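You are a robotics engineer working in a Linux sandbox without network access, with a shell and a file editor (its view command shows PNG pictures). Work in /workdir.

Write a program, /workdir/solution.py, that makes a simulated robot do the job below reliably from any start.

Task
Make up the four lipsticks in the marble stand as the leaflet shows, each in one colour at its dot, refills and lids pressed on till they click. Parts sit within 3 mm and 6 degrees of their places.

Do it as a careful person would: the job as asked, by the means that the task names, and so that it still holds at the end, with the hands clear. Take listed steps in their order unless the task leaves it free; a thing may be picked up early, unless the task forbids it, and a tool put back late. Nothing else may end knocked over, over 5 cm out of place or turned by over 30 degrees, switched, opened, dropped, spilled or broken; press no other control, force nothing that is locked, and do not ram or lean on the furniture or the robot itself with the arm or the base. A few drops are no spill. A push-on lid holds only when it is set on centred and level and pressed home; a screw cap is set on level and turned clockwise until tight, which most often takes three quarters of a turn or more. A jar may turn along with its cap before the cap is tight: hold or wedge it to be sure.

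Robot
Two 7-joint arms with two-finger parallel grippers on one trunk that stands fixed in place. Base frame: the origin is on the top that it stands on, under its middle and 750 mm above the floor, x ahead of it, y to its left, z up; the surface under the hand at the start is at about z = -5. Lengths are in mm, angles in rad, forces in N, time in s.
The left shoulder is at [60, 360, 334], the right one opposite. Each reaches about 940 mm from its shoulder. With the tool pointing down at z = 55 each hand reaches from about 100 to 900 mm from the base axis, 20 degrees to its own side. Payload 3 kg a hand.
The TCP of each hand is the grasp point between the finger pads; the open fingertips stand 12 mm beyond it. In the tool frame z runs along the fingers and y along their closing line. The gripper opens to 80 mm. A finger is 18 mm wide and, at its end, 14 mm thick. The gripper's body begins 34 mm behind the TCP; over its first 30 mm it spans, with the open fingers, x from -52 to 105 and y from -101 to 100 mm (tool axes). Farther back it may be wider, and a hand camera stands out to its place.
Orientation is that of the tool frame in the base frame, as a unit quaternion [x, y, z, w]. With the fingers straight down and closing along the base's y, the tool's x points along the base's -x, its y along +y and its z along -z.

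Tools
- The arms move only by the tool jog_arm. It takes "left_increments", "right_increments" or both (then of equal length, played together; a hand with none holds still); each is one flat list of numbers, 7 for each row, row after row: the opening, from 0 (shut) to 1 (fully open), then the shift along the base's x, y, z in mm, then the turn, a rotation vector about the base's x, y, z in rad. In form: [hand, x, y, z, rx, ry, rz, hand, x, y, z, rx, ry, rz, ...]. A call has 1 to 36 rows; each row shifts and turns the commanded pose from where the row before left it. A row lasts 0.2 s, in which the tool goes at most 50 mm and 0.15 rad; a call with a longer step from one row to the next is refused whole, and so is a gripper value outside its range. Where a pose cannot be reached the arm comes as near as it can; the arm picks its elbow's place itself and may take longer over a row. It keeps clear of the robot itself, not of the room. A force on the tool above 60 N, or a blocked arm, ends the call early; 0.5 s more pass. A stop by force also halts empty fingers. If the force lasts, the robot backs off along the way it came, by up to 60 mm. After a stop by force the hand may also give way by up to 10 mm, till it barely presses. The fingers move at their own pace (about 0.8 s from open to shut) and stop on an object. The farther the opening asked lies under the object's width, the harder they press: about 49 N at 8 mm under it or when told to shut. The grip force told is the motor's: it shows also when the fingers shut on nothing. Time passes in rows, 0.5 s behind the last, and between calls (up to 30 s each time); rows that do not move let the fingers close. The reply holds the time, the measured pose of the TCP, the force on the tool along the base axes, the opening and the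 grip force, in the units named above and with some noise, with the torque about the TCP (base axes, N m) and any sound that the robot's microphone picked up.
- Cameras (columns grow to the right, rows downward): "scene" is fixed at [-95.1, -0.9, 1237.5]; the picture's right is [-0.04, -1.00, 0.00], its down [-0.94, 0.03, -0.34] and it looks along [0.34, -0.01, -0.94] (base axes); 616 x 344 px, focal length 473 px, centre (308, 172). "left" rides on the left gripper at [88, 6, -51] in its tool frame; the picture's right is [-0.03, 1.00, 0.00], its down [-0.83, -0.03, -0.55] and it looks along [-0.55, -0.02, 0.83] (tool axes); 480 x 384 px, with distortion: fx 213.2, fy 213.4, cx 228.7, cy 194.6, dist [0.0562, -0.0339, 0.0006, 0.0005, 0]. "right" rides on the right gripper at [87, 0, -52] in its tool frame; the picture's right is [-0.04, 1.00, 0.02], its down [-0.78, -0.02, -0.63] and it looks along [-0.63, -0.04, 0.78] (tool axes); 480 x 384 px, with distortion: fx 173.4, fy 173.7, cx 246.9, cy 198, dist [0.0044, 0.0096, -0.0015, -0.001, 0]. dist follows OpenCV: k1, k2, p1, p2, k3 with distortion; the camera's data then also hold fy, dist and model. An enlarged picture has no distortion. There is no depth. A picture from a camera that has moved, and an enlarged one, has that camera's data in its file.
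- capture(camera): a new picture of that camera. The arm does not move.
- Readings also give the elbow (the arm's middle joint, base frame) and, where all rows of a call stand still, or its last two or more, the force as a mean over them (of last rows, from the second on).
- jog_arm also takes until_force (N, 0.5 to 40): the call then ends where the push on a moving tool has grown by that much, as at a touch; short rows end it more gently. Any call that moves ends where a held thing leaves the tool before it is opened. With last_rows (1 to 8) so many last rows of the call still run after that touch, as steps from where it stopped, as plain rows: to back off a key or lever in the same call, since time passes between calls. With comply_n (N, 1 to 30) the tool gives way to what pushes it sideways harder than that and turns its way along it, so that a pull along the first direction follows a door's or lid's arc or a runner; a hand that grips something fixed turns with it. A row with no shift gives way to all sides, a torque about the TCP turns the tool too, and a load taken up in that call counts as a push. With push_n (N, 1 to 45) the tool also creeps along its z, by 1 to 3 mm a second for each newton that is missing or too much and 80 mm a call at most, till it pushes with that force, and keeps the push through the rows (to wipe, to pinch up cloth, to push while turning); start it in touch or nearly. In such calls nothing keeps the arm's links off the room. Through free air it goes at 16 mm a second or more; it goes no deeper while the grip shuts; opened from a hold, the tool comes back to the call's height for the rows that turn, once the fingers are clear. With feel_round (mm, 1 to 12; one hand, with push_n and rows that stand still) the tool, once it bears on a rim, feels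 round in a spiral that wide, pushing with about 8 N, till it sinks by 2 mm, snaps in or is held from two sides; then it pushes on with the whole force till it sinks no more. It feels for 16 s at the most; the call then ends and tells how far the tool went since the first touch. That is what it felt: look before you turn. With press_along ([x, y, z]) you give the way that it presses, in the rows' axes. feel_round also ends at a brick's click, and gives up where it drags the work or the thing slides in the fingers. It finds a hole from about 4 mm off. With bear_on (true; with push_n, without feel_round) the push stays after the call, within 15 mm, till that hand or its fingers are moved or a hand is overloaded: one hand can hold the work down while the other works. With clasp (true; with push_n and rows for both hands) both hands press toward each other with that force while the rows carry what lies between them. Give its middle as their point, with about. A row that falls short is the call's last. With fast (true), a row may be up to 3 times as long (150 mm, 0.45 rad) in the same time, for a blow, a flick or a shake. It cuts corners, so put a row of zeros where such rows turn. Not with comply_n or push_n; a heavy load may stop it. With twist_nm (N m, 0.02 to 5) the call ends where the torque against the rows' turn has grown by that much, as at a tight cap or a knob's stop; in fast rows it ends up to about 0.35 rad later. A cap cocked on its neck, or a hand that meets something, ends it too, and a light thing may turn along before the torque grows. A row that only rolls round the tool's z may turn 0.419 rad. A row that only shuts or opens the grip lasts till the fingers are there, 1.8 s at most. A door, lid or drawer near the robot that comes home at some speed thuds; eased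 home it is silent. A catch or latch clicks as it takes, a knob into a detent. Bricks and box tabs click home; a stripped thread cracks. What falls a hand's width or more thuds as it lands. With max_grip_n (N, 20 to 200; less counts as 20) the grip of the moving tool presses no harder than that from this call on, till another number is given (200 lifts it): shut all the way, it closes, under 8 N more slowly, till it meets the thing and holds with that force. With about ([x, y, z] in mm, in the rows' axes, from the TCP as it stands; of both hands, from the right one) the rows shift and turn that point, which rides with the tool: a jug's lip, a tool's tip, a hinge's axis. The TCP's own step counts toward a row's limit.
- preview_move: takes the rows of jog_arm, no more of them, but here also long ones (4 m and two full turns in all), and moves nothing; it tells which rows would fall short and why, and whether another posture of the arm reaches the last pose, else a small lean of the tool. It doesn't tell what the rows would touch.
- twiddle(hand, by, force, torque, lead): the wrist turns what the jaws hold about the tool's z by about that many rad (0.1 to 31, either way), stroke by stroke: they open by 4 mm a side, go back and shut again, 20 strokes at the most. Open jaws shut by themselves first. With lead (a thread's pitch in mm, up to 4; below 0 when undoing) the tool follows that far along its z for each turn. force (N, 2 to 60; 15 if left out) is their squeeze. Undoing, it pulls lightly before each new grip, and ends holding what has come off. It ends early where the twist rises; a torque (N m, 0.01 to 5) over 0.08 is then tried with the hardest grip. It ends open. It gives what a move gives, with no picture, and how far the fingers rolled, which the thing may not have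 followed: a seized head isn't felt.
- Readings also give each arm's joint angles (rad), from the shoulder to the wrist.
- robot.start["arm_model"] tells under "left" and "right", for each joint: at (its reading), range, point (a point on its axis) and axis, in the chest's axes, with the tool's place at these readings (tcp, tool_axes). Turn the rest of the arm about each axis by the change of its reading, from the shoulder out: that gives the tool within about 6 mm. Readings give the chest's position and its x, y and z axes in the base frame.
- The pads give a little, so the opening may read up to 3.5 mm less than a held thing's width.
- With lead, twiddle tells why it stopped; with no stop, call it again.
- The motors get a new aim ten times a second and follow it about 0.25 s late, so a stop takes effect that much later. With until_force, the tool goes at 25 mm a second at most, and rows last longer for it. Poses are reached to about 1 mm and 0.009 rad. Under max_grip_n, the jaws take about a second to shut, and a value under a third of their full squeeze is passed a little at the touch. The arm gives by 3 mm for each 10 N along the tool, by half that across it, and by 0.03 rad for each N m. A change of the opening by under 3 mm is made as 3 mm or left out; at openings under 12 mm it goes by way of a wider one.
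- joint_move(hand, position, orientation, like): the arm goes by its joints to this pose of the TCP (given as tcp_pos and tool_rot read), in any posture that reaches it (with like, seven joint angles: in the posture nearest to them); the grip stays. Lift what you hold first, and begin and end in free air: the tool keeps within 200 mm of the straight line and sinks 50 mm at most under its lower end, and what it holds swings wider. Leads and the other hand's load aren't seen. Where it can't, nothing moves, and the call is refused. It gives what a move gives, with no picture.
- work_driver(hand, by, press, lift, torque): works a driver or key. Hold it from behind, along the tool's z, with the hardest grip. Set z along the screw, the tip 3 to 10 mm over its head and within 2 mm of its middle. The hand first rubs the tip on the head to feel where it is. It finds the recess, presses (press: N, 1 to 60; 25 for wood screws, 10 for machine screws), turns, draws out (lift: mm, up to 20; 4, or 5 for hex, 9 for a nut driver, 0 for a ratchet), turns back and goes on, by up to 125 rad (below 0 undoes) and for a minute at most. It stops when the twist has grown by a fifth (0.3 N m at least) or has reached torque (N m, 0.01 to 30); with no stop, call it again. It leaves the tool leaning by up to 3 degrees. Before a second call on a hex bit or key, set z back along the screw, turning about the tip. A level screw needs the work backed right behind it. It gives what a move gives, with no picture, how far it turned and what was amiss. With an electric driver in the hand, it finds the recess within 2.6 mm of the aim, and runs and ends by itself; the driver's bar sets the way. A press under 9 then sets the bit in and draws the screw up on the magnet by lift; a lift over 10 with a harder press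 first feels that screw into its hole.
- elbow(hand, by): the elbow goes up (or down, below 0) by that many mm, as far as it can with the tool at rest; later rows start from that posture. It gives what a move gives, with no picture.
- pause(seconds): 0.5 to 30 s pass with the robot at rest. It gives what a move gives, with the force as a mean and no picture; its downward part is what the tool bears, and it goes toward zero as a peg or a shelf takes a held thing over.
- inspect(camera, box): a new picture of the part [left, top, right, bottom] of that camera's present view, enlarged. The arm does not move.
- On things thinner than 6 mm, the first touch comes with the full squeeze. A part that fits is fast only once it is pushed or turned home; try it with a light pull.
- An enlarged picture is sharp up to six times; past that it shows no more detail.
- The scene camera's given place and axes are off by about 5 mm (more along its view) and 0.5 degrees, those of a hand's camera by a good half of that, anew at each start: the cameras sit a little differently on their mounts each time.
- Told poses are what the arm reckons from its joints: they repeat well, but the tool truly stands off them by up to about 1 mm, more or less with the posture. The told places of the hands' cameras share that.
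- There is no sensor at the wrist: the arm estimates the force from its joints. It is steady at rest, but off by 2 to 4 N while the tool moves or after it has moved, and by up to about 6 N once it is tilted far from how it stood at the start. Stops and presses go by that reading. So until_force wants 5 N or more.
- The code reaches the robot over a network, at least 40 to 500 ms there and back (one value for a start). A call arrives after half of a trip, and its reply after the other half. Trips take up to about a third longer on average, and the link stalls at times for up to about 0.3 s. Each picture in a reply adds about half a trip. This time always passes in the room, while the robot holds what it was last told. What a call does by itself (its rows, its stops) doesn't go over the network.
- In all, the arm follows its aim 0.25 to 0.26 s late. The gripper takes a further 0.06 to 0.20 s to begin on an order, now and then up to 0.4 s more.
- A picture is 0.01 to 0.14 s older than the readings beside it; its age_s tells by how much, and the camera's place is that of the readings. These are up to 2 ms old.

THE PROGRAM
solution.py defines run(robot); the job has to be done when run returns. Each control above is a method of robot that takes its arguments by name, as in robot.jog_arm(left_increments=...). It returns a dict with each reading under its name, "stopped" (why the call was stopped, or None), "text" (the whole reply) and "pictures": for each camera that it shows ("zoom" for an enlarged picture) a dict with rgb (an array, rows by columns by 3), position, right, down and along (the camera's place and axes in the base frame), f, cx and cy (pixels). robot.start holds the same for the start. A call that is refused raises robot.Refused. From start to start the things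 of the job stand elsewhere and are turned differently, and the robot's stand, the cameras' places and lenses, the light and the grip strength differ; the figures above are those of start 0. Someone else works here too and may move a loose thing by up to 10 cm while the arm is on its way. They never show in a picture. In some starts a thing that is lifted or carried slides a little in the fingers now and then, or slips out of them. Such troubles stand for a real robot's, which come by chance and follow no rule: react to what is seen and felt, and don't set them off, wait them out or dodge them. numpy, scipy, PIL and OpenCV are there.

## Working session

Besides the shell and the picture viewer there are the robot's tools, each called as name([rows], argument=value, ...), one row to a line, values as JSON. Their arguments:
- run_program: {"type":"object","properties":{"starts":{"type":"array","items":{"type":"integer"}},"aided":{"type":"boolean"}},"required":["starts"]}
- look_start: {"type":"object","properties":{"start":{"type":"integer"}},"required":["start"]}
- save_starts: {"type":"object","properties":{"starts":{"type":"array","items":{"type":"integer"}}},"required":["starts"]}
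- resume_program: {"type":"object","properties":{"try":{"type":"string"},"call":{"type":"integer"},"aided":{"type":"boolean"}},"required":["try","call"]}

Start 0 reads:
clock: 0.0
left_tcp_pos: [509.7, 230.7, 238.5]
left_tool_rot: [0.0, 1.0, 0.0, -0.001]
left_force: [0.0, 0.0, 0.0]
left_torque: [0.0, 0.0, 0.0]
left_opening: 80.0
left_grip_force: 0.2
left_joint angles: [-0.319, -0.126, 0.599, 2.454, 0.101, 0.796, 0.206]
left_elbow: [101.0, 325.1, 655.9]
right_tcp_pos: [667.2, -171.3, 283.7]
right_tool_rot: [0.0, 1.0, 0.0, 0.0]
right_force: [0.0, 0.0, 0.0]
right_torque: [0.0, 0.0, 0.0]
right_opening: 80.0
right_grip_force: 0.1
right_joint angles: [0.229, 0.307, 0.082, 1.785, -0.028, 1.051, 0.319]
right_elbow: [228.1, -314.0, 610.1]
chest position: [0.2, 0.1, 333.9]
chest axes: [[1.0, 0.0, 0.0], [0.0, 1.0, 0.0], [0.0, 0.0, 1.0]]
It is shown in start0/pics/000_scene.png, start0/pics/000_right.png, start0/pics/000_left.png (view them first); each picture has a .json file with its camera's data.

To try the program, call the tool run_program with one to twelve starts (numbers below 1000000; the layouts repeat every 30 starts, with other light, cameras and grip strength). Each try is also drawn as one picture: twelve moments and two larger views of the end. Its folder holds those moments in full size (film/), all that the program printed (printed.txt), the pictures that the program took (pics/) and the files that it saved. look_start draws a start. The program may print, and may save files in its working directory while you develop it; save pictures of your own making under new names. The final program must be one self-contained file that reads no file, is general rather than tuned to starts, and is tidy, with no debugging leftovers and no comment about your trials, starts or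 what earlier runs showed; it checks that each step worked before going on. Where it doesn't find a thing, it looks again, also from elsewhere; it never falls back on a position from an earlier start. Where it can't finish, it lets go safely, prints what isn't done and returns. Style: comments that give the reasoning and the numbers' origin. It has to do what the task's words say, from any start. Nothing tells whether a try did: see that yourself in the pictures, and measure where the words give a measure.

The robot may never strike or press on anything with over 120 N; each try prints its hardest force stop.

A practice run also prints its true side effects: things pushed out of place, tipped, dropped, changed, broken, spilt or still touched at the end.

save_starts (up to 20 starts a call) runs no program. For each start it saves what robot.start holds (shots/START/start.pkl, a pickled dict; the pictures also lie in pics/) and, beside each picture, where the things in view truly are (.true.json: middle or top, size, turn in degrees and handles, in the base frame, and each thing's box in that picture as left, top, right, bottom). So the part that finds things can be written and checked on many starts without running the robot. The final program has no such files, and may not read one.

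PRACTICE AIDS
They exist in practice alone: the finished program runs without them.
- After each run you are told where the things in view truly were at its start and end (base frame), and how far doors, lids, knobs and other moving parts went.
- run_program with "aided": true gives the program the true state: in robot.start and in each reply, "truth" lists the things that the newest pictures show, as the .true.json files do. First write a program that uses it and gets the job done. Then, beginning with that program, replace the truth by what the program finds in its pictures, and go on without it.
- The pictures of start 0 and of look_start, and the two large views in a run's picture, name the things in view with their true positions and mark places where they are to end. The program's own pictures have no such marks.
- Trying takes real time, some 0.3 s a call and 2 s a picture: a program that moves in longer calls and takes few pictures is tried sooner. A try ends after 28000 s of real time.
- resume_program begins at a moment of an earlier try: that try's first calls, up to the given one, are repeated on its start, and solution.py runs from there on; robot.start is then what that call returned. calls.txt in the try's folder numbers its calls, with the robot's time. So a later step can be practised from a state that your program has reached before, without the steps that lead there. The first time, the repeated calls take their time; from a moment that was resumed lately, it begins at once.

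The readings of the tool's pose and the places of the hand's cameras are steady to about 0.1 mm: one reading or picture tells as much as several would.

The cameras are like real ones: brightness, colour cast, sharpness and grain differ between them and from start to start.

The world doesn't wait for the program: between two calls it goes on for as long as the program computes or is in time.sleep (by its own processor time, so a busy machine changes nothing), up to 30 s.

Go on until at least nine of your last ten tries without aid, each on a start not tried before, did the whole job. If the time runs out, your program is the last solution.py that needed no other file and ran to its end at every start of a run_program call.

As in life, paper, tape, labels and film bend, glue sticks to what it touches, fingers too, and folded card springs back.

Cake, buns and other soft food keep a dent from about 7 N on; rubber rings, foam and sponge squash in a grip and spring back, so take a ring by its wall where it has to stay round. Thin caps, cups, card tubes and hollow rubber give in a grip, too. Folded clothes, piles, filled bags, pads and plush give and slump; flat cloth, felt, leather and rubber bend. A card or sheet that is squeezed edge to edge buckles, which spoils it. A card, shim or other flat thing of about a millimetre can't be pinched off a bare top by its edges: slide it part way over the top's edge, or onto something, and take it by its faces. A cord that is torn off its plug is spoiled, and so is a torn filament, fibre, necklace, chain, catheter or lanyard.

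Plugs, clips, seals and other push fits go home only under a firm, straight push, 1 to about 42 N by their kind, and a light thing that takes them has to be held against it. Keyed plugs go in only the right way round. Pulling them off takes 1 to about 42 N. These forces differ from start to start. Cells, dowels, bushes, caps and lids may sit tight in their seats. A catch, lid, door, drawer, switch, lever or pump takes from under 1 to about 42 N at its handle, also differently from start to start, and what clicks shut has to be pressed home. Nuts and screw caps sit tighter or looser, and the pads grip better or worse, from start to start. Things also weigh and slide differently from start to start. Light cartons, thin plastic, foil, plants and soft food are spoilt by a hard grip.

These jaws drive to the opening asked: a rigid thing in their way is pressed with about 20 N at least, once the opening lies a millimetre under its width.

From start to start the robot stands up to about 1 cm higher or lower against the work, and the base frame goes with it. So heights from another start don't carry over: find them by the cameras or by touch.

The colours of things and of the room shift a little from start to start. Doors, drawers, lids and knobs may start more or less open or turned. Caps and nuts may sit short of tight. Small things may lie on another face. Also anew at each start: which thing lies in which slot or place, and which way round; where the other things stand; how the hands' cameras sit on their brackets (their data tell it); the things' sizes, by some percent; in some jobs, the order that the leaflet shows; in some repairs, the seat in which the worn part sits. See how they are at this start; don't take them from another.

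```bash
cd /workdir; ls -laR . | head -50; cat start0/pics/*.json; nproc; free -g; python3 -V; pip list 2>/dev/null
```

```text
.:
total 16
drwxr-xr-x  4 agent agent 4096 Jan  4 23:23 .
drwxr-xr-x 22 root  root  4096 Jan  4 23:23 ..
drwxr-xr-x  2 agent agent 4096 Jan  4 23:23 pics
drwxr-xr-x  3 agent agent 4096 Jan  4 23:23 start0

./pics:
total 8
drwxr-xr-x 2 agent agent 4096 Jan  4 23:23 .
drwxr-xr-x 4 agent agent 4096 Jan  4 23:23 ..

./start0:
total 12
drwxr-xr-x 3 agent agent 4096 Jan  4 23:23 .
drwxr-xr-x 4 agent agent 4096 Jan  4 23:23 ..
drwxr-xr-x 2 agent agent 4096 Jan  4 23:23 pics

./start0/pics:
total 820
drwxr-xr-x 2 agent agent   4096 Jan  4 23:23 .
drwxr-xr-x 3 agent agent   4096 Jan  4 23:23 ..
-rw-r--r-- 1 agent agent    273 Jan  1  1970 000_left.json
-rw-r--r-- 1 agent agent 274333 Jan  1  1970 000_left.png
-rw-r--r-- 1 agent agent    275 Jan  1  1970 000_right.json
-rw-r--r-- 1 agent agent 253776 Jan  1  1970 000_right.png
-rw-r--r-- 1 agent agent    196 Jan  1  1970 000_scene.json
-rw-r--r-- 1 agent agent 290722 Jan  1  1970 000_scene.png
{"position": [421.1, 236.9, 289.1], "right": [0.0304, 0.9995, 0.0009], "down": [0.8353, -0.0258, 0.5493], "along": [0.549, -0.0159, -0.8357], "f": 213.2, "cx": 228.7, "cy": 194.6, "fy": 213.4, "dist": [0.0562, -0.0339, 0.0006, 0.0005, 0], "model": "radial", "age_s": 0.099}{"position": [580.6, -171.2, 335.0], "right": [0.043, 0.9989, -0.0195], "down": [0.7765, -0.0211, 0.6297], "along": [0.6286, -0.0422, -0.7765], "f": 173.4, "cx": 246.9, "cy": 198.0, "fy": 173.7, "dist": [0.0044, 0.0096, -0.0015, -0.001, 0], "model": "radial", "age_s": 0.087}{"position": [-95.1, -0.9, 1237.5], "right": [-0.0371, -0.9993, 0.0], "down": [-0.9391, 0.0349, -0.3418], "along": [0.3415, -0.0127, -0.9398], "f": 472.6, "cx": 308.0, "cy": 172.0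, "age_s": 0.083}2
               total        used        free      shared  buff/cache   available
Mem:               3           0           3           0           0           3
Swap:              0           0           0
Python 3.13.15
```

View /workdir/start0/pics/000_scene.png

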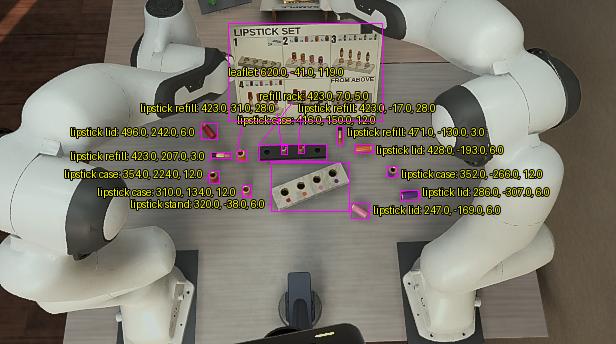

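View /workdir/start0/pics/000_right.png

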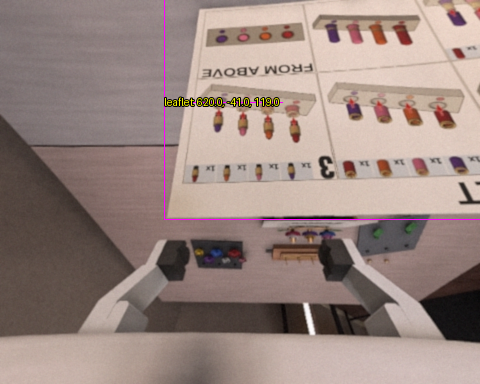

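View /workdir/start0/pics/000_left.png

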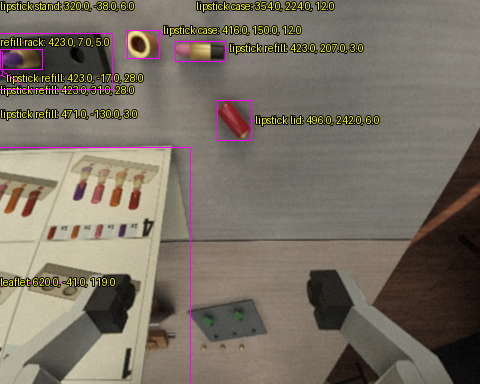

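save_starts(starts=[0,1,2,3,4,5,6,7,8,9,10,11,12,13,14,15,16,17,18,19])

```text
shots/0: start.pkl, pics/000_scene.true.json, pics/000_right.true.json, pics/000_left.true.json
shots/1: start.pkl, pics/000_scene.true.json, pics/000_right.true.json, pics/000_left.true.json
shots/2: start.pkl, pics/000_scene.true.json, pics/000_right.true.json, pics/000_left.true.json
shots/3: start.pkl, pics/000_scene.true.json, pics/000_right.true.json, pics/000_left.true.json
shots/4: start.pkl, pics/000_scene.true.json, pics/000_right.true.json, pics/000_left.true.json
shots/5: start.pkl, pics/000_scene.true.json, pics/000_right.true.json, pics/000_left.true.json
shots/6: start.pkl, pics/000_scene.true.json, pics/000_right.true.json, pics/000_left.true.json
shots/7: start.pkl, pics/000_scene.true.json, pics/000_right.true.json, pics/000_left.true.json
shots/8: start.pkl, pics/000_scene.true.json, pics/000_right.true.json, pics/000_left.true.json
shots/9: start.pkl, pics/000_scene.true.json, pics/000_right.true.json, pics/000_left.true.json
shots/10: start.pkl, pics/000_scene.true.json, pics/000_right.true.json, pics/000_left.true.json
shots/11: start.pkl, pics/000_scene.true.json, pics/000_right.true.json, pics/000_left.true.json
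shots/12: start.pkl, pics/000_scene.true.json, pics/000_right.true.json, pics/000_left.true.json
shots/13: start.pkl, pics/000_scene.true.json, pics/000_right.true.json, pics/000_left.true.json
shots/14: start.pkl, pics/000_scene.true.json, pics/000_right.true.json, pics/000_left.true.json
shots/15: start.pkl, pics/000_scene.true.json, pics/000_right.true.json, pics/000_left.true.json
shots/16: start.pkl, pics/000_scene.true.json, pics/000_right.true.json, pics/000_left.true.json
shots/17: start.pkl, pics/000_scene.true.json, pics/000_right.true.json, pics/000_left.true.json
shots/18: start.pkl, pics/000_scene.true.json, pics/000_right.true.json, pics/000_left.true.json
shots/19: start.pkl, pics/000_scene.true.json, pics/000_right.true.json, pics/000_left.true.json
```

look_start(start=1)

```text
clock: 0.0
left_tcp_pos: [574.0, 216.5, 277.5]
left_tool_rot: [0.0, 1.0, 0.0, 0.0]
left_force: [0.0, 0.0, 0.0]
left_torque: [0.0, 0.0, 0.0]
left_opening: 79.9
left_grip_force: 0.0
left_joint angles: [0.168, 0.021, 0.105, 2.192, -0.003, 0.93, 0.274]
left_elbow: [146.2, 337.0, 647.9]
right_tcp_pos: [480.7, -181.3, 332.9]
right_tool_rot: [0.0, 1.0, 0.0, 0.0]
right_force: [0.0, 0.0, 0.0]
right_torque: [0.0, 0.0, 0.0]
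right_opening: 79.9
right_grip_force: 0.1
right_joint angles: [0.211, -0.276, 0.182, 2.365, 0.056, 1.049, 0.358]
right_elbow: [49.0, -346.9, 660.0]
chest position: [-0.0, -0.2, 334.0]
chest axes: [[1.0, 0.0, 0.0], [0.0, 1.0, 0.0], [0.0, 0.0, 1.0]]
head pan, tilt: [0.093, 1.086]
pictures: runs/002_start1/pics/000_scene.png, runs/002_start1/pics/000_right.png, runs/002_start1/pics/000_left.png
```

```bash
cd /workdir; python3 -m json.tool --compact shots/0/pics/000_scene.true.json; python3 -c "
import pickle
d=pickle.load(open('shots/0/start.pkl','rb'))
for k,v in d.items():
    if k=='pictures':
        for c,p in v.items(): print(c,{a:(b if a!='rgb' else b.shape) for a,b in p.items()})
    else: print(k,v)
"; python3 -c "import cv2,scipy,numpy,PIL;print(cv2.__version__,scipy.__version__,numpy.__version__)"; python3 -c "import matplotlib"; python3 -c "import mujoco"; which gcc g++
```

```text
{"time_s":0.0,"things":[{"name":"lipstick stand","centre":[320.0,-38.0,6.0],"size":[207.0,60.0,23.0],"yaw":-69.0,"tilt":0,"foot_top_z":[-5.0,18.0],"box":[271,162,349,211]},{"name":"lipstick case","centre":[354.0,224.0,12.0],"size":[22.0,22.0,34.0],"yaw":-46.0,"tilt":0,"foot_top_z":[-5.0,29.0],"box":[209,171,219,183]},{"name":"lipstick case","centre":[416.0,150.0,12.0],"size":[22.0,22.0,34.0],"yaw":28.0,"tilt":0,"foot_top_z":[-5.0,29.0],"box":[237,150,246,161]},{"name":"lipstick case","centre":[310.0,134.0,12.0],"size":[22.0,22.0,34.0],"yaw":16.0,"tilt":0,"foot_top_z":[-5.0,29.0],"box":[242,185,251,197]},{"name":"lipstick case","centre":[352.0,-266.0,12.0],"size":[22.0,22.0,34.0],"yaw":116.0,"tilt":0,"foot_top_z":[-5.0,29.0],"box":[387,166,397,177]},{"name":"lipstick refill","centre":[423.0,-17.0,28.0],"size":[17.0,17.0,54.0],"yaw":-28.0,"tilt":0,"foot_top_z":[1.0,54.0],"box":[298,144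,304,153]},{"name":"lipstick lid","centre":[496.0,242.0,6.0],"size":[22.0,22.0,45.0],"yaw":39.0,"tilt":90,"foot_top_z":[-5.0,17.0],"box":[201,123,217,139]},{"name":"lipstick refill","centre":[471.0,-130.0,3.0],"size":[17.0,17.0,54.0],"yaw":-4.0,"tilt":90,"foot_top_z":[-5.0,12.0],"box":[337,126,343,144]},{"name":"lipstick lid","centre":[428.0,-193.0,6.0],"size":[22.0,22.0,45.0],"yaw":-85.0,"tilt":90,"foot_top_z":[-5.0,17.0],"box":[355,144,372,153]},{"name":"lipstick refill","centre":[423.0,207.0,3.0],"size":[17.0,17.0,54.0],"yaw":86.0,"tilt":90,"foot_top_z":[-5.0,12.0],"box":[211,152,231,158]},{"name":"lipstick lid","centre":[247.0,-169.0,6.0],"size":[22.0,22.0,45.0],"yaw":52.0,"tilt":90,"foot_top_z":[-5.0,17.0],"box":[351,203,369,218]},{"name":"lipstick refill","centre":[423.0,31.0,28.0],"size":[17.0,17.0,54.0],"yaw":-125.0,"tilt":0,"foot_top_z":[1.0,54.0],"box":[281,145,287,154]},{"name":"lipstick lid","centre":[286.0,-307.0,6.0],"size":[22.0,22.0,45.0],"yaw":98.0,"tilt":90,"foot_top_z":[-5.0,17.0],"box":[400,190,418,200]},{"name":"leaflet","centre":[620.0,-41.0,119.0],"size":[393.0,180.0,248.0],"yaw":-90.0,"tilt":0,"foot_top_z":[-5.0,243.0],"box":[228,23,382,121]},{"name":"refill rack","centre":[423.0,7.0,5.0],"size":[188.0,38.0,19.0],"yaw":-90.0,"tilt":0,"foot_top_z":[-5.0,14.0],"box":[259,144,326,161]}]}
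stopped None
text clock: 0.0
left_tcp_pos: [509.7, 230.7, 238.5]
left_tool_rot: [0.0, 1.0, 0.0, -0.001]
left_force: [0.0, 0.0, 0.0]
left_torque: [0.0, 0.0, 0.0]
left_opening: 80.0
left_grip_force: 0.2
left_joint angles: [-0.319, -0.126, 0.599, 2.454, 0.101, 0.796, 0.206]
left_elbow: [101.0, 325.1, 655.9]
right_tcp_pos: [667.2, -171.3, 283.7]
right_tool_rot: [0.0, 1.0, 0.0, 0.0]
right_force: [0.0, 0.0, 0.0]
right_torque: [0.0, 0.0, 0.0]
right_opening: 80.0
right_grip_force: 0.1
right_joint angles: [0.229, 0.307, 0.082, 1.785, -0.028, 1.051, 0.319]
right_elbow: [228.1, -314.0, 610.1]
chest position: [0.2, 0.1, 333.9]
chest axes: [[1.0, 0.0, 0.0], [0.0, 1.0, 0.0], [0.0, 0.0, 1.0]]
clock 0.0
left_tcp_pos [509.7, 230.7, 238.5]
left_tool_rot [0.0, 1.0, 0.0, -0.001]
left_force [0.0, 0.0, 0.0]
left_torque [0.0, 0.0, 0.0]
left_opening 80.0
left_grip_force 0.2
left_joint angles [-0.319, -0.126, 0.599, 2.454, 0.101, 0.796, 0.206]
left_elbow [101.0, 325.1, 655.9]
right_tcp_pos [667.2, -171.3, 283.7]
right_tool_rot [0.0, 1.0, 0.0, 0.0]
right_force [0.0, 0.0, 0.0]
right_torque [0.0, 0.0, 0.0]
right_opening 80.0
right_grip_force 0.1
right_joint angles [0.229, 0.307, 0.082, 1.785, -0.028, 1.051, 0.319]
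right_elbow [228.1, -314.0, 610.1]
chest position [0.2, 0.1, 333.9]
chest axes [[1.0, 0.0, 0.0], [0.0, 1.0, 0.0], [0.0, 0.0, 1.0]]
scene {'position': array([-9.5100e+01, -9.0000e-01,  1.2375e+03]), 'right': array([-0.0371, -0.9993,  0.    ]), 'down': array([-0.9391,  0.0349, -0.3418]), 'along': array([ 0.3415, -0.0127, -0.9398]), 'f': 472.6, 'cx': 308.0, 'cy': 172.0, 'age_s': 0.083, 'rgb': (344, 616, 3)}
right {'position': array([ 580.6, -171.2,  335. ]), 'right': array([ 0.043 ,  0.9989, -0.0195]), 'down': array([ 0.7765, -0.0211,  0.6297]), 'along': array([ 0.6286, -0.0422, -0.7765]), 'f': 173.4, 'cx': 246.9, 'cy': 198.0, 'fy': 173.7, 'dist': array([ 0.0044,  0.0096, -0.0015, -0.001 ,  0.    ]), 'model': 'radial', 'age_s': 0.087, 'rgb': (384, 480, 3)}
left {'position': array([421.1, 236.9, 289.1]), 'right': array([3.040e-02, 9.995e-01, 9.000e-04]), 'down': array([ 0.8353, -0.0258,  0.5493]), 'along': array([ 0.549 , -0.0159, -0.8357]), 'f': 213.2, 'cx': 228.7, 'cy': 194.6, 'fy': 213.4, 'dist': array([ 0.0562, -0.0339,  0.0006,  0.0005,  0.    ]), 'model': 'radial', 'age_s': 0.099, 'rgb': (384, 480, 3)}
arm_model {'left': {'at': [-0.3194, -0.12531, 0.59917, 2.45323, 0.10036, 0.79657, 0.20543], 'range': [[-2.86234, 2.86234], [-1.72788, 1.72788], [-2.86234, 2.86234], [0.10472, 3.03687], [-2.86234, 2.86234], [-0.57596, 3.12414], [-3.64774, 2.07694]], 'point': [[60.0, 360.0, 0.0], [60.0, 360.0, 0.0], [22.5, 347.6, 313.6], [101.3, 324.6, 322.1], [424.1, 248.6, 111.6], [424.1, 248.6, 111.6], [510.0, 230.6, 4.4]], 'axis': [[0.0, 0.0, -1.0], [-0.3139, 0.9494, 0.0], [0.1187, 0.0393, -0.9921], [0.2719, 0.9597, 0.0705], [-0.6984, 0.1464, 0.7006], [0.2042, 0.9789, -0.001], [0.0022, 0.0006, 1.0]], 'slides': [False, False, False, False, False, False, False], 'tcp': [509.8, 230.5, -95.6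], 'tool_axes': [[-1.0, 0.0002, 0.0022], [0.0002, 1.0, -0.0006], [-0.0022, -0.0006, -1.0]]}, 'right': {'at': [0.22777, 0.30683, 0.08151, 1.78617, -0.02845, 1.04982, 0.31957], 'range': [[-2.86234, 2.86234], [-1.72788, 1.72788], [-2.86234, 2.86234], [0.10472, 3.03687], [-2.86234, 2.86234], [-0.57596, 3.12414], [-3.64774, 2.07694]], 'point': [[60.0, -360.0, 0.0], [60.0, -360.0, 0.0], [153.0, -338.4, 301.3], [227.8, -314.2, 276.4], [583.7, -198.8, 156.8], [583.7, -198.8, 156.8], [667.2, -171.2, 49.8]], 'axis': [[0.0, 0.0, 1.0], [-0.2258, 0.9742, 0.0], [0.2942, 0.0682, 0.9533], [-0.3008, 0.9534, 0.0246], [0.8233, 0.2726, -0.4978], [-0.3143, 0.9493, -0.0001], [-0.0001, -0.0001, -1.0]], 'slides': [False, False, False, False, False, False, False], 'tcp': [667.2, -171.2, -50.2], 'tool_axes': [[-1.0, -0.0002, 0.0001], [-0.0002, 1.0, -0.0001], [-0.0001, -0.0001, -1.0]]}}
4.12.0 1.16.1 2.3.5Traceback (most recent call last):
  File "<string>", line 1, in <module>
    import matplotlib
ModuleNotFoundError: No module named 'matplotlib'
which: no gcc in (/usr/local/sbin:/usr/local/bin:/usr/sbin:/usr/bin:/sbin:/bin)
which: no g++ in (/usr/local/sbin:/usr/local/bin:/usr/sbin:/usr/bin:/sbin:/bin)
```

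save_starts(starts=[20,21,22,23,24,25,26,27,28,29])

```text
shots/20: start.pkl, pics/000_scene.true.json, pics/000_right.true.json, pics/000_left.true.json
shots/21: start.pkl, pics/000_scene.true.json, pics/000_right.true.json, pics/000_left.true.json
shots/22: start.pkl, pics/000_scene.true.json, pics/000_right.true.json, pics/000_left.true.json
shots/23: start.pkl, pics/000_scene.true.json, pics/000_right.true.json, pics/000_left.true.json
shots/24: start.pkl, pics/000_scene.true.json, pics/000_right.true.json, pics/000_left.true.json
shots/25: start.pkl, pics/000_scene.true.json, pics/000_right.true.json, pics/000_left.true.json
shots/26: start.pkl, pics/000_scene.true.json, pics/000_right.true.json, pics/000_left.true.json
shots/27: start.pkl, pics/000_scene.true.json, pics/000_right.true.json, pics/000_left.true.json
shots/28: start.pkl, pics/000_scene.true.json, pics/000_right.true.json, pics/000_left.true.json
shots/29: start.pkl, pics/000_scene.true.json, pics/000_right.true.json, pics/000_left.true.json
```

```bash
cd /workdir; mkdir -p dev; cat > dev/m1.py <<'E'
import pickle,json,numpy as np,cv2
ims=[]
for s in range(30):
    d=pickle.load(open(f'shots/{s}/start.pkl','rb'))
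    ims.append(d['pictures']['scene']['rgb'])
    t=json.load(open(f'shots/{s}/pics/000_scene.true.json'))['things']
    print('==',s,d['left_tcp_pos'],d['right_tcp_pos'],d['pictures']['scene']['position'],d['pictures']['scene']['f'],d['pictures']['scene']['rgb'].shape,d['pictures']['left']['f'],d['pictures']['right']['f'])
    for n in ['lipstick stand','refill rack','leaflet','lipstick case','lipstick refill','lipstick lid']:
        x=[a for a in t if a['name']==n]
        print('  ',n[-6:],x[0]['size'] if x else None,' '.join('(%d,%d,%d y%d t%d)'%(*a['centre'],a['yaw'],a['tilt']) for a in x))
    o=[a['name'] for a in t if a['name'] not in ['lipstick stand','refill rack','leaflet','lipstick case','lipstick refill','lipstick lid']]
    if o: print(o)
for k in range(5):
    m=np.vstack([np.hstack(ims[k*6+r*2:k*6+r*2+2]) for r in range(3)])
    cv2.imwrite(f'dev/scenes{k}.png',m[...,::-1])
E
python3 dev/m1.py
```

```text
== 0 [509.7, 230.7, 238.5] [667.2, -171.3, 283.7] [-9.5100e+01 -9.0000e-01  1.2375e+03] 472.6 (344, 616, 3) 213.2 173.4
    stand [207.0, 60.0, 23.0] (320,-38,6 y-69 t0)
   l rack [188.0, 38.0, 19.0] (423,7,5 y-90 t0)
   eaflet [393.0, 180.0, 248.0] (620,-41,119 y-90 t0)
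   k case [22.0, 22.0, 34.0] (354,224,12 y-46 t0) (416,150,12 y28 t0) (310,134,12 y16 t0) (352,-266,12 y116 t0)
   refill [17.0, 17.0, 54.0] (423,-17,28 y-28 t0) (471,-130,3 y-4 t90) (423,207,3 y86 t90) (423,31,28 y-125 t0)
   ck lid [22.0, 22.0, 45.0] (496,242,6 y39 t90) (428,-193,6 y-85 t90) (247,-169,6 y52 t90) (286,-307,6 y98 t90)
== 1 [574.0, 216.5, 277.5] [480.7, -181.3, 332.9] [-94.5   6.  891. ] 285.9 (344, 616, 3) 206.4 161.8
    stand [214.0, 62.0, 23.0] (274,124,4 y101 t0)
   l rack [195.0, 39.0, 19.0] (374,87,2 y-93 t0)
   eaflet [403.0, 185.0, 254.0] (589,99,120 y-84 t0)
   k case [22.0, 22.0, 35.0] (536,343,10 y23 t0) (200,-62,10 y92 t0) (348,-270,10 y-15 t0) (408,239,10 y110 t0)
   refill [17.0, 17.0, 55.0] (460,79,1 y89 t90) (373,63,26 y19 t0) (370,14,26 y169 t0) (378,160,26 y50 t0)
   ck lid [22.0, 22.0, 47.0] (428,-314,4 y-167 t90) (316,-140,4 y-11 t90) (233,-122,4 y168 t90) (338,289,4 y-111 t90)
== 2 [564.3, 219.5, 282.8] [501.5, -278.3, 246.8] [  90.8    8.5 1021.3] 324.6 (344, 616, 3) 147.9 162.0
    stand [221.0, 64.0, 24.0] (325,19,11 y-86 t0)
   l rack [201.0, 40.0, 20.0] (448,56,9 y-82 t0)
   eaflet [440.0, 202.0, 278.0] (586,70,138 y-81 t0)
   k case [23.0, 23.0, 36.0] (152,12,17 y166 t0) (276,176,17 y82 t0) (176,-37,17 y-86 t0) (116,155,17 y125 t0)
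   refill [18.0, 18.0, 57.0] (380,79,8 y-94 t90) (413,-35,8 y-60 t90) (398,240,8 y-165 t90) (451,31,34 y103 t0)
   ck lid [23.0, 23.0, 48.0] (464,-202,11 y-3 t90) (355,-132,11 y110 t90) (232,-140,11 y121 t90) (337,-208,11 y-69 t90)
== 3 [450.9, 250.0, 329.5] [645.6, -188.0, 270.2] [  68.8   50.  1104.2] 401.0 (344, 616, 3) 162.3 185.2
    stand [203.0, 59.0, 22.0] (332,85,10 y-92 t0)
   l rack [185.0, 37.0, 18.0] (475,162,8 y-83 t0)
   eaflet [405.0, 186.0, 256.0] (612,115,127 y-83 t0)
   k case [21.0, 21.0, 33.0] (314,282,16 y-3 t0) (264,101,16 y110 t0) (161,-33,16 y106 t0) (421,-73,16 y-6 t0)
   refill [16.0, 16.0, 53.0] (430,155,7 y108 t90) (448,16,7 y17 t90) (407,277,7 y-83 t90) (478,140,31 y-174 t0)
   ck lid [21.0, 21.0, 44.0] (380,-226,10 y15 t90) (248,423,10 y25 t90) (383,343,10 y-145 t90) (366,-59,10 y-73 t90)
== 4 [500.4, 448.1, 307.3] [551.7, -131.3, 316.8] [  43.3   92.4 1006.6] 472.6 (344, 616, 3) 173.5 221.1
    stand [220.0, 64.0, 24.0] (327,146,9 y-90 t0)
   l rack [200.0, 40.0, 20.0] (419,121,7 y-83 t0)
   eaflet [424.0, 195.0, 268.0] (578,136,131 y-80 t0)
   k case [23.0, 23.0, 36.0] (242,31,14 y60 t0) (362,398,14 y107 t0) (386,320,14 y-70 t0) (309,2,14 y142 t0)
   refill [18.0, 18.0, 57.0] (422,96,31 y-102 t0) (452,-10,5 y-33 t90) (455,193,5 y-77 t90) (416,145,31 y170 t0)
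   ck lid [23.0, 23.0, 48.0] (367,-146,8 y-150 t90) (425,-199,8 y-90 t90) (209,-57,8 y53 t90) (388,-78,8 y-82 t90)
== 5 [571.0, 188.5, 271.5] [463.3, -314.6, 290.3] [  18.5  -82.5 1035.7] 328.7 (344, 616, 3) 146.6 154.2
    stand [218.0, 63.0, 24.0] (372,-40,9 y-70 t0)
   l rack [198.0, 40.0, 20.0] (479,-90,7 y-93 t0)
   eaflet [413.0, 190.0, 261.0] (623,-70,128 y-89 t0)
   k case [23.0, 23.0, 36.0] (185,-69,15 y-152 t0) (287,86,15 y93 t0) (254,315,15 y63 t0) (366,-188,15 y-147 t0)
   refill [17.0, 17.0, 56.0] (480,-65,31 y126 t0) (503,-226,6 y56 t90) (405,154,6 y-35 t90) (478,-115,31 y-149 t0)
   ck lid [23.0, 23.0, 48.0] (142,-217,9 y154 t90) (451,-336,9 y27 t90) (336,-277,9 y-98 t90) (284,-405,9 y69 t90)
== 6 [467.8, 385.8, 328.9] [515.8, -66.7, 304.9] [ 101.   -84.9 1056.3] 472.6 (344, 616, 3) 147.6 168.4
    stand [205.0, 60.0, 22.0] (326,87,7 y-71 t0)
   l rack [187.0, 37.0, 19.0] (447,120,5 y-72 t0)
   eaflet [439.0, 201.0, 277.0] (581,171,134 y-75 t0)
   k case [21.0, 21.0, 34.0] (481,-20,12 y-161 t0) (226,-37,12 y-175 t0) (198,145,12 y-130 t0) (236,246,12 y-30 t0)
   refill [16.0, 16.0, 53.0] (440,142,28 y45 t0) (412,55,4 y111 t90) (266,290,4 y-144 t90) (389,167,4 y112 t90)
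   ck lid [21.0, 21.0, 45.0] (124,196,6 y-62 t90) (379,-99,6 y162 t90) (217,49,6 y-65 t90) (408,-187,6 y-26 t90)
== 7 [537.5, -53.6, 308.8] [390.0, -422.0, 270.5] [-90.4 -86.5 984.8] 472.6 (344, 616, 3) 196.4 176.8
    stand [215.0, 63.0, 24.0] (319,-112,5 y-98 t0)
   l rack [196.0, 39.0, 20.0] (423,-120,3 y-93 t0)
   eaflet [446.0, 205.0, 282.0] (565,-134,134 y-95 t0)
   k case [23.0, 23.0, 35.0] (321,114,11 y-149 t0) (214,213,11 y41 t0) (241,-38,11 y139 t0) (194,-162,11 y6 t0)
   refill [17.0, 17.0, 56.0] (425,-96,27 y-166 t0) (398,-288,2 y93 t90) (392,-23,2 y-90 t90) (384,-144,2 y-115 t90)
   ck lid [23.0, 23.0, 47.0] (271,-406,4 y55 t90) (316,-310,4 y-138 t90) (364,-377,4 y-37 t90) (362,-510,4 y96 t90)
== 8 [531.6, 167.3, 308.8] [440.8, -268.2, 243.8] [  37.  -144.5  989.3] 322.7 (344, 616, 3) 199.5 198.2
    stand [234.0, 68.0, 26.0] (333,-44,9 y-112 t0)
   l rack [213.0, 43.0, 21.0] (419,-87,7 y-99 t0)
   eaflet [445.0, 204.0, 281.0] (573,-96,137 y-103 t0)
   k case [24.0, 24.0, 38.0] (153,57,16 y137 t0) (241,45,16 y-174 t0) (159,-156,16 y-145 t0) (239,194,16 y37 t0)
   refill [19.0, 19.0, 61.0] (457,95,6 y101 t90) (370,-154,6 y80 t90) (492,71,6 y90 t90) (415,-114,33 y-155 t0)
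   ck lid [24.0, 24.0, 51.0] (441,249,9 y160 t90) (218,-248,9 y91 t90) (265,-334,9 y-36 t90) (310,-269,9 y106 t90)
== 9 [597.0, 289.6, 269.6] [489.3, -220.2, 346.3] [ -47.7    7.8 1336.7] 472.6 (344, 616, 3) 251.0 157.6
    stand [207.0, 60.0, 23.0] (360,100,8 y-94 t0)
   l rack [189.0, 38.0, 19.0] (490,75,6 y-85 t0)
   eaflet [442.0, 203.0, 279.0] (637,88,136 y-85 t0)
   k case [22.0, 22.0, 34.0] (321,419,14 y-152 t0) (371,314,14 y75 t0) (215,26,14 y86 t0) (449,330,14 y-121 t0)
   refill [17.0, 17.0, 54.0] (525,105,5 y11 t90) (490,-95,5 y89 t90) (344,231,5 y2 t90) (453,64,5 y-77 t90)
   ck lid [22.0, 22.0, 45.0] (384,-195,7 y74 t90) (419,-102,7 y177 t90) (236,-107,7 y-124 t90) (245,-220,7 y61 t90)
== 10 [589.5, 317.5, 344.4] [567.6, -168.7, 306.1] [  28.   121.5 1027.5] 422.0 (344, 616, 3) 173.5 159.1
    stand [213.0, 62.0, 23.0] (313,63,7 y-108 t0)
   l rack [194.0, 39.0, 19.0] (427,102,5 y-105 t0)
   eaflet [440.0, 202.0, 278.0] (582,77,134 y-94 t0)
   k case [22.0, 22.0, 35.0] (255,229,12 y-25 t0) (390,421,12 y120 t0) (208,165,12 y74 t0) (310,-159,12 y13 t0)
   refill [17.0, 17.0, 55.0] (433,125,28 y85 t0) (411,-113,4 y-25 t90) (445,172,28 y-8 t0) (453,-43,4 y-137 t90)
   ck lid [22.0, 22.0, 47.0] (238,-169,6 y-162 t90) (273,306,18 y-77 t0) (204,-60,6 y81 t90) (253,-267,6 y-104 t90)
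== 11 [555.6, 287.7, 318.2] [606.3, -136.0, 294.7] [ 72.9 -21.8 999.8] 464.2 (344, 616, 3) 224.5 161.0
    stand [210.0, 61.0, 23.0] (310,36,7 y-85 t0)
   l rack [191.0, 38.0, 19.0] (474,-22,5 y-91 t0)
   eaflet [427.0, 196.0, 270.0] (627,-42,131 y-100 t0)
   k case [22.0, 22.0, 34.0] (237,274,13 y-86 t0) (285,-190,13 y27 t0) (380,160,13 y-57 t0) (214,-135,13 y-5 t0)
   refill [17.0, 17.0, 55.0] (475,1,29 y140 t0) (416,-41,4 y-12 t90) (445,174,4 y-105 t90) (474,-46,29 y-180 t0)
   ck lid [22.0, 22.0, 46.0] (309,-327,7 y-150 t90) (390,-178,7 y-158 t90) (460,125,7 y95 t90) (577,270,7 y113 t90)
== 12 [613.4, 34.8, 276.1] [508.7, -438.7, 257.9] [ 69.2  -4.  949.6] 417.4 (344, 616, 3) 187.6 170.6
    stand [211.0, 61.0, 23.0] (326,-101,5 y-106 t0)
   l rack [192.0, 38.0, 19.0] (480,-86,3 y-93 t0)
   eaflet [452.0, 207.0, 285.0] (626,-95,136 y-93 t0)
   k case [22.0, 22.0, 35.0] (457,106,11 y137 t0) (373,40,11 y148 t0) (429,44,11 y-26 t0) (471,183,11 y45 t0)
   refill [17.0, 17.0, 55.0] (419,-25,2 y-108 t90) (414,-134,2 y100 t90) (479,41,2 y155 t90) (447,-117,2 y-97 t90)
   ck lid [22.0, 22.0, 46.0] (482,-376,5 y162 t90) (404,-204,5 y-93 t90) (103,-146,5 y32 t90) (283,-258,5 y-98 t90)
== 13 [532.3, 211.2, 346.3] [495.1, -261.1, 254.4] [  50.2  159.5 1066.2] 416.9 (344, 616, 3) 138.2 143.2
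    stand [209.0, 61.0, 23.0] (329,47,9 y-75 t0)
   l rack [190.0, 38.0, 19.0] (435,77,7 y-96 t0)
   eaflet [411.0, 189.0, 260.0] (588,34,127 y-94 t0)
   k case [22.0, 22.0, 34.0] (203,214,14 y95 t0) (285,190,14 y123 t0) (124,-39,14 y138 t0) (261,-19,14 y-178 t0)
   refill [17.0, 17.0, 54.0] (438,101,30 y142 t0) (414,-107,5 y63 t90) (443,148,30 y163 t0) (433,53,30 y170 t0)
   ck lid [22.0, 22.0, 46.0] (374,-269,8 y155 t90) (153,-193,8 y82 t90) (350,392,8 y66 t90) (296,-140,8 y35 t90)
== 14 [442.4, 505.7, 323.1] [477.8, 83.2, 240.5] [ -24.6   -2.4 1041. ] 306.6 (344, 616, 3) 191.0 209.1
    stand [218.0, 64.0, 24.0] (295,173,10 y-76 t0)
   l rack [199.0, 40.0, 20.0] (436,186,8 y-75 t0)
   eaflet [413.0, 189.0, 261.0] (572,229,128 y-78 t0)
   k case [23.0, 23.0, 36.0] (320,21,16 y53 t0) (258,83,16 y126 t0) (265,431,16 y-151 t0) (197,215,16 y101 t0)
   refill [17.0, 17.0, 57.0] (384,220,7 y71 t90) (459,-6,7 y107 t90) (356,337,7 y49 t90) (388,128,7 y141 t90)
   ck lid [23.0, 23.0, 48.0] (206,-177,9 y-175 t90) (409,58,9 y137 t90) (129,14,9 y-66 t90) (228,498,9 y7 t90)
== 15 [488.9, 459.6, 303.9] [643.9, -97.7, 293.7] [ -29.   112.  1015.7] 293.7 (344, 616, 3) 139.4 155.6
    stand [231.0, 67.0, 25.0] (287,33,5 y113 t0)
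   l rack [210.0, 42.0, 21.0] (419,16,3 y-79 t0)
   eaflet [401.0, 184.0, 253.0] (618,30,119 y-94 t0)
   k case [24.0, 24.0, 38.0] (406,194,12 y-50 t0) (367,257,12 y-38 t0) (219,322,12 y-137 t0) (167,-175,12 y107 t0)
   refill [18.0, 18.0, 60.0] (414,42,29 y-137 t0) (473,-108,2 y40 t90) (480,211,2 y-19 t90) (424,-9,29 y-154 t0)
   ck lid [24.0, 24.0, 50.0] (295,-316,5 y-103 t90) (460,-187,5 y96 t90) (349,-169,5 y44 t90) (402,310,5 y52 t90)
['small petal ring']
== 16 [570.1, 210.5, 316.2] [584.7, -185.7, 263.2] [ 73.6 -95.1 964.4] 397.2 (344, 616, 3) 168.3 156.0
    stand [216.0, 63.0, 24.0] (361,59,4 y-90 t0)
   l rack [196.0, 39.0, 20.0] (486,65,2 y-94 t0)
   eaflet [409.0, 188.0, 258.0] (618,18,122 y-96 t0)
   k case [23.0, 23.0, 35.0] (187,124,10 y-56 t0) (471,401,10 y-26 t0) (280,27,10 y-170 t0) (285,130,10 y-35 t0)
   refill [17.0, 17.0, 56.0] (487,90,26 y-173 t0) (445,-68,1 y176 t90) (421,114,1 y23 t90) (484,41,26 y38 t0)
   ck lid [23.0, 23.0, 47.0] (296,-161,4 y54 t90) (342,334,4 y-63 t90) (257,-87,4 y-97 t90) (132,-53,4 y-48 t90)
== 17 [613.6, 64.7, 252.1] [552.8, -428.1, 315.7] [  29.1 -195.7 1057.4] 445.9 (344, 616, 3) 194.9 153.4
    stand [214.0, 62.0, 23.0] (370,26,11 y-100 t0)
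   l rack [195.0, 39.0, 19.0] (480,-1,9 y80 t180)
   eaflet [420.0, 193.0, 265.0] (624,-27,132 y-100 t0)
   k case [22.0, 22.0, 35.0] (291,205,17 y-48 t0) (399,170,17 y18 t0) (257,-149,17 y-17 t0) (524,328,17 y85 t0)
   refill [17.0, 17.0, 55.0] (435,42,8 y107 t90) (439,-143,8 y-127 t90) (458,88,8 y-117 t90) (425,-63,8 y-114 t90)
   ck lid [22.0, 22.0, 47.0] (326,-231,11 y149 t90) (278,-71,11 y88 t90) (450,180,11 y12 t90) (166,-202,11 y-130 t90)
== 18 [662.8, 131.8, 286.3] [539.5, -335.9, 288.1] [ 112.9  117.  1018.5] 422.4 (344, 616, 3) 168.2 196.4
    stand [211.0, 61.0, 23.0] (342,16,2 y-96 t0)
   l rack [192.0, 38.0, 19.0] (478,-3,1 y86 t180)
   eaflet [421.0, 193.0, 266.0] (624,-14,124 y-94 t0)
   k case [22.0, 22.0, 35.0] (328,282,8 y173 t0) (231,161,8 y-28 t0) (330,216,8 y-22 t0) (545,341,8 y91 t0)
   refill [17.0, 17.0, 55.0] (512,-29,-1 y-25 t90) (452,-173,-1 y52 t90) (441,154,-1 y40 t90) (434,-87,-1 y93 t90)
   ck lid [22.0, 22.0, 46.0] (354,-313,2 y-159 t90) (429,-229,14 y-53 t0) (208,-129,2 y53 t90) (282,-379,2 y-77 t90)
== 19 [582.5, 149.0, 249.6] [630.4, -283.9, 270.9] [302.3 773.  428.4] 439.2 (344, 616, 3) 171.2 151.4
    stand [212.0, 62.0, 23.0] (339,16,2 y-116 t0)
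   l rack [193.0, 39.0, 19.0] (462,130,0 y-107 t0)
   eaflet [440.0, 202.0, 278.0] (599,-21,130 y-102 t0)
   k case [22.0, 22.0, 35.0] (431,286,8 y167 t0) (240,110,8 y-75 t0) (407,164,8 y151 t0) (232,-36,8 y-81 t0)
   refill [17.0, 17.0, 55.0] (455,107,24 y-40 t0) (411,-67,-1 y-72 t90) (469,153,24 y-7 t0) (482,199,24 y7 t0)
   ck lid [22.0, 22.0, 46.0] (338,-293,2 y-59 t90) (404,-189,2 y103 t90) (237,-152,2 y-102 t90) (237,-233,2 y104 t90)
['small petal ring']
== 20 [528.5, -98.1, 293.7] [456.7, -497.8, 325.2] [ -62.8  -53.8 1027.5] 391.2 (344, 616, 3) 139.1 184.4
    stand [223.0, 65.0, 24.0] (222,-100,12 y82 t0)
   l rack [203.0, 41.0, 20.0] (372,-107,10 y-108 t0)
   eaflet [409.0, 188.0, 258.0] (517,-149,129 y-100 t0)
   k case [23.0, 23.0, 37.0] (301,93,18 y-162 t0) (258,110,18 y-179 t0) (330,-55,18 y-81 t0) (468,163,18 y-87 t0)
   refill [18.0, 18.0, 58.0] (380,-83,35 y-168 t0) (352,-238,9 y171 t90) (362,64,9 y97 t90) (364,-132,35 y-51 t0)
   ck lid [23.0, 23.0, 49.0] (346,-383,12 y20 t90) (225,-271,12 y-49 t90) (26,-106,12 y-61 t90) (262,-379,12 y-147 t90)
== 21 [550.2, 385.7, 281.8] [571.9, -163.6, 239.5] [  58.3 -162.1  973.9] 347.7 (344, 616, 3) 139.1 166.5
    stand [206.0, 60.0, 22.0] (309,71,8 y174 t0)
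   l rack [187.0, 37.0, 19.0] (487,26,6 y-100 t0)
   eaflet [432.0, 198.0, 273.0] (610,-63,133 y-99 t0)
   k case [21.0, 21.0, 34.0] (257,-19,13 y-147 t0) (358,1,13 y-88 t0) (378,269,13 y-143 t0) (473,172,13 y-63 t0)
   refill [16.0, 16.0, 53.0] (482,3,29 y163 t0) (327,-82,5 y-130 t90) (491,49,29 y-39 t0) (499,95,29 y157 t0)
   ck lid [21.0, 21.0, 45.0] (317,161,7 y5 t90) (418,-155,7 y-62 t90) (406,149,7 y-49 t90) (243,-281,7 y97 t90)
== 22 [613.5, 309.5, 316.2] [557.6, -269.9, 305.8] [ 57.4  38.5 996.1] 394.4 (344, 616, 3) 177.6 205.1
    stand [232.0, 67.0, 25.0] (336,-99,11 y108 t0)
   l rack [211.0, 42.0, 21.0] (455,-4,9 y-76 t0)
   eaflet [442.0, 203.0, 279.0] (597,33,138 y-76 t0)
   k case [24.0, 24.0, 38.0] (240,155,18 y126 t0) (433,-282,18 y-115 t0) (327,133,18 y75 t0) (169,-188,18 y29 t0)
   refill [19.0, 19.0, 60.0] (397,88,8 y-102 t90) (513,-97,8 y-3 t90) (390,185,8 y-11 t90) (407,-50,8 y-74 t90)
   ck lid [24.0, 24.0, 51.0] (252,232,11 y-38 t90) (488,-242,24 y-90 t0) (75,187,11 y87 t90) (253,-293,11 y4 t90)
['plastic leaf']
== 23 [485.5, 272.3, 316.6] [457.6, -160.0, 251.6] [  3.3  48.9 934.2] 462.3 (344, 616, 3) 170.9 194.9
    stand [207.0, 60.0, 23.0] (286,37,3 y-138 t0)
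   l rack [188.0, 38.0, 19.0] (436,5,1 y-110 t0)
   eaflet [434.0, 199.0, 274.0] (582,-47,129 y-101 t0)
   k case [22.0, 22.0, 34.0] (408,248,9 y-103 t0) (365,324,9 y57 t0) (538,218,9 y46 t0) (397,197,9 y112 t0)
   refill [17.0, 17.0, 54.0] (444,27,24 y163 t0) (428,-17,24 y-36 t0) (463,216,0 y-116 t90) (411,-61,24 y93 t0)
   ck lid [22.0, 22.0, 45.0] (248,-216,3 y-153 t90) (239,-129,3 y-19 t90) (374,-219,3 y-134 t90) (134,-214,3 y-99 t90)
== 24 [534.0, 119.5, 287.4] [455.4, -368.1, 343.5] [-141.2  -96.  1021.5] 458.4 (344, 616, 3) 167.7 169.4
    stand [223.0, 65.0, 24.0] (269,-36,10 y88 t0)
   l rack [203.0, 41.0, 20.0] (358,43,8 y-80 t0)
   eaflet [398.0, 183.0, 252.0] (522,67,123 y-93 t0)
   k case [23.0, 23.0, 37.0] (287,317,16 y80 t0) (360,211,16 y-86 t0) (138,89,16 y-58 t0) (131,226,16 y163 t0)
   refill [18.0, 18.0, 58.0] (413,153,7 y-93 t90) (366,-135,7 y13 t90) (362,18,33 y0 t0) (345,119,33 y136 t0)
   ck lid [23.0, 23.0, 49.0] (281,-270,9 y-126 t90) (285,-196,9 y-117 t90) (174,-260,9 y67 t90) (86,-157,9 y15 t90)
== 25 [562.1, 311.0, 250.0] [610.8, -213.1, 330.0] [-96.   10.8 890.2] 253.7 (344, 616, 3) 213.8 163.8
    stand [235.0, 68.0, 26.0] (352,85,8 y100 t0)
   l rack [214.0, 43.0, 21.0] (491,87,6 y-93 t0)
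   eaflet [415.0, 190.0, 262.0] (644,108,126 y-88 t0)
   k case [25.0, 25.0, 38.0] (244,-102,14 y-22 t0) (272,56,14 y119 t0) (213,238,14 y177 t0) (278,-66,14 y137 t0)
   refill [19.0, 19.0, 61.0] (492,114,32 y102 t0) (490,-112,4 y-176 t90) (445,259,4 y119 t90) (489,60,32 y-16 t0)
   ck lid [25.0, 25.0, 51.0] (433,-153,7 y103 t90) (379,246,7 y-157 t90) (336,-106,7 y38 t90) (305,-203,7 y-80 t90)
== 26 [555.5, 25.5, 340.2] [482.8, -466.6, 265.2] [  50.2 -234.5 1060. ] 446.1 (344, 616, 3) 162.9 173.4
    stand [206.0, 60.0, 22.0] (352,-105,4 y-80 t0)
   l rack [187.0, 37.0, 19.0] (420,67,2 y-70 t0)
   eaflet [421.0, 193.0, 266.0] (620,-12,125 y-77 t0)
   k case [21.0, 21.0, 34.0] (298,151,9 y-54 t0) (169,-51,9 y94 t0) (149,199,9 y-179 t0) (279,-140,9 y-39 t0)
   refill [16.0, 16.0, 53.0] (412,89,25 y162 t0) (479,-97,1 y34 t90) (428,45,25 y31 t0) (396,133,25 y-177 t0)
   ck lid [21.0, 21.0, 45.0] (404,-455,3 y-120 t90) (456,-246,3 y-68 t90) (298,-292,3 y-36 t90) (313,-377,3 y-42 t90)
== 27 [604.2, 306.1, 285.2] [545.3, -257.6, 333.2] [  55.7   32.7 1048.1] 472.6 (344, 616, 3) 167.9 200.9
    stand [214.0, 62.0, 23.0] (308,6,11 y-98 t0)
   l rack [195.0, 39.0, 19.0] (398,-13,9 y-97 t0)
   eaflet [436.0, 200.0, 275.0] (572,-38,137 y-100 t0)
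   k case [22.0, 22.0, 35.0] (379,156,16 y-54 t0) (287,215,16 y111 t0) (185,-38,16 y-7 t0) (124,-253,16 y-159 t0)
   refill [17.0, 17.0, 55.0] (395,-37,32 y-43 t0) (431,-163,7 y-35 t90) (449,96,7 y53 t90) (400,11,32 y100 t0)
   ck lid [22.0, 22.0, 47.0] (344,-281,10 y-60 t90) (252,-179,10 y-67 t90) (310,-221,10 y-7 t90) (397,266,10 y-148 t90)
== 28 [603.6, 159.5, 326.3] [573.5, -323.9, 324.4] [  64.7 -114.   993.8] 432.5 (344, 616, 3) 181.4 187.1
    stand [209.0, 61.0, 23.0] (363,-32,9 y-94 t0)
   l rack [190.0, 38.0, 19.0] (498,-17,7 y-99 t0)
   eaflet [413.0, 189.0, 261.0] (633,-81,127 y-98 t0)
   k case [22.0, 22.0, 34.0] (242,224,14 y32 t0) (297,-167,14 y47 t0) (273,-78,14 y-49 t0) (505,171,14 y119 t0)
   refill [17.0, 17.0, 54.0] (457,35,5 y-30 t90) (443,-67,5 y35 t90) (406,144,5 y-107 t90) (450,-21,5 y-55 t90)
   ck lid [22.0, 22.0, 46.0] (471,-259,20 y-51 t0) (322,266,20 y-100 t0) (249,-304,8 y135 t90) (182,-118,8 y81 t90)
== 29 [529.5, 292.6, 277.9] [553.8, -153.7, 310.1] [ 76.5 229.7 951. ] 362.7 (344, 616, 3) 156.2 162.1
    stand [238.0, 69.0, 26.0] (340,35,3 y-84 t0)
   l rack [216.0, 43.0, 22.0] (449,7,1 y-72 t0)
   eaflet [396.0, 182.0, 250.0] (607,20,116 y-83 t0)
   k case [25.0, 25.0, 39.0] (151,126,10 y138 t0) (229,-67,10 y17 t0) (250,109,10 y-130 t0) (236,-7,10 y-118 t0)
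   refill [19.0, 19.0, 62.0] (475,-70,28 y-116 t0) (441,32,28 y18 t0) (357,214,0 y-21 t90) (458,-19,28 y77 t0)
   ck lid [25.0, 25.0, 52.0] (464,292,3 y30 t90) (404,-145,3 y-134 t90) (375,-233,3 y-137 t90) (302,-263,3 y-65 t90)
```

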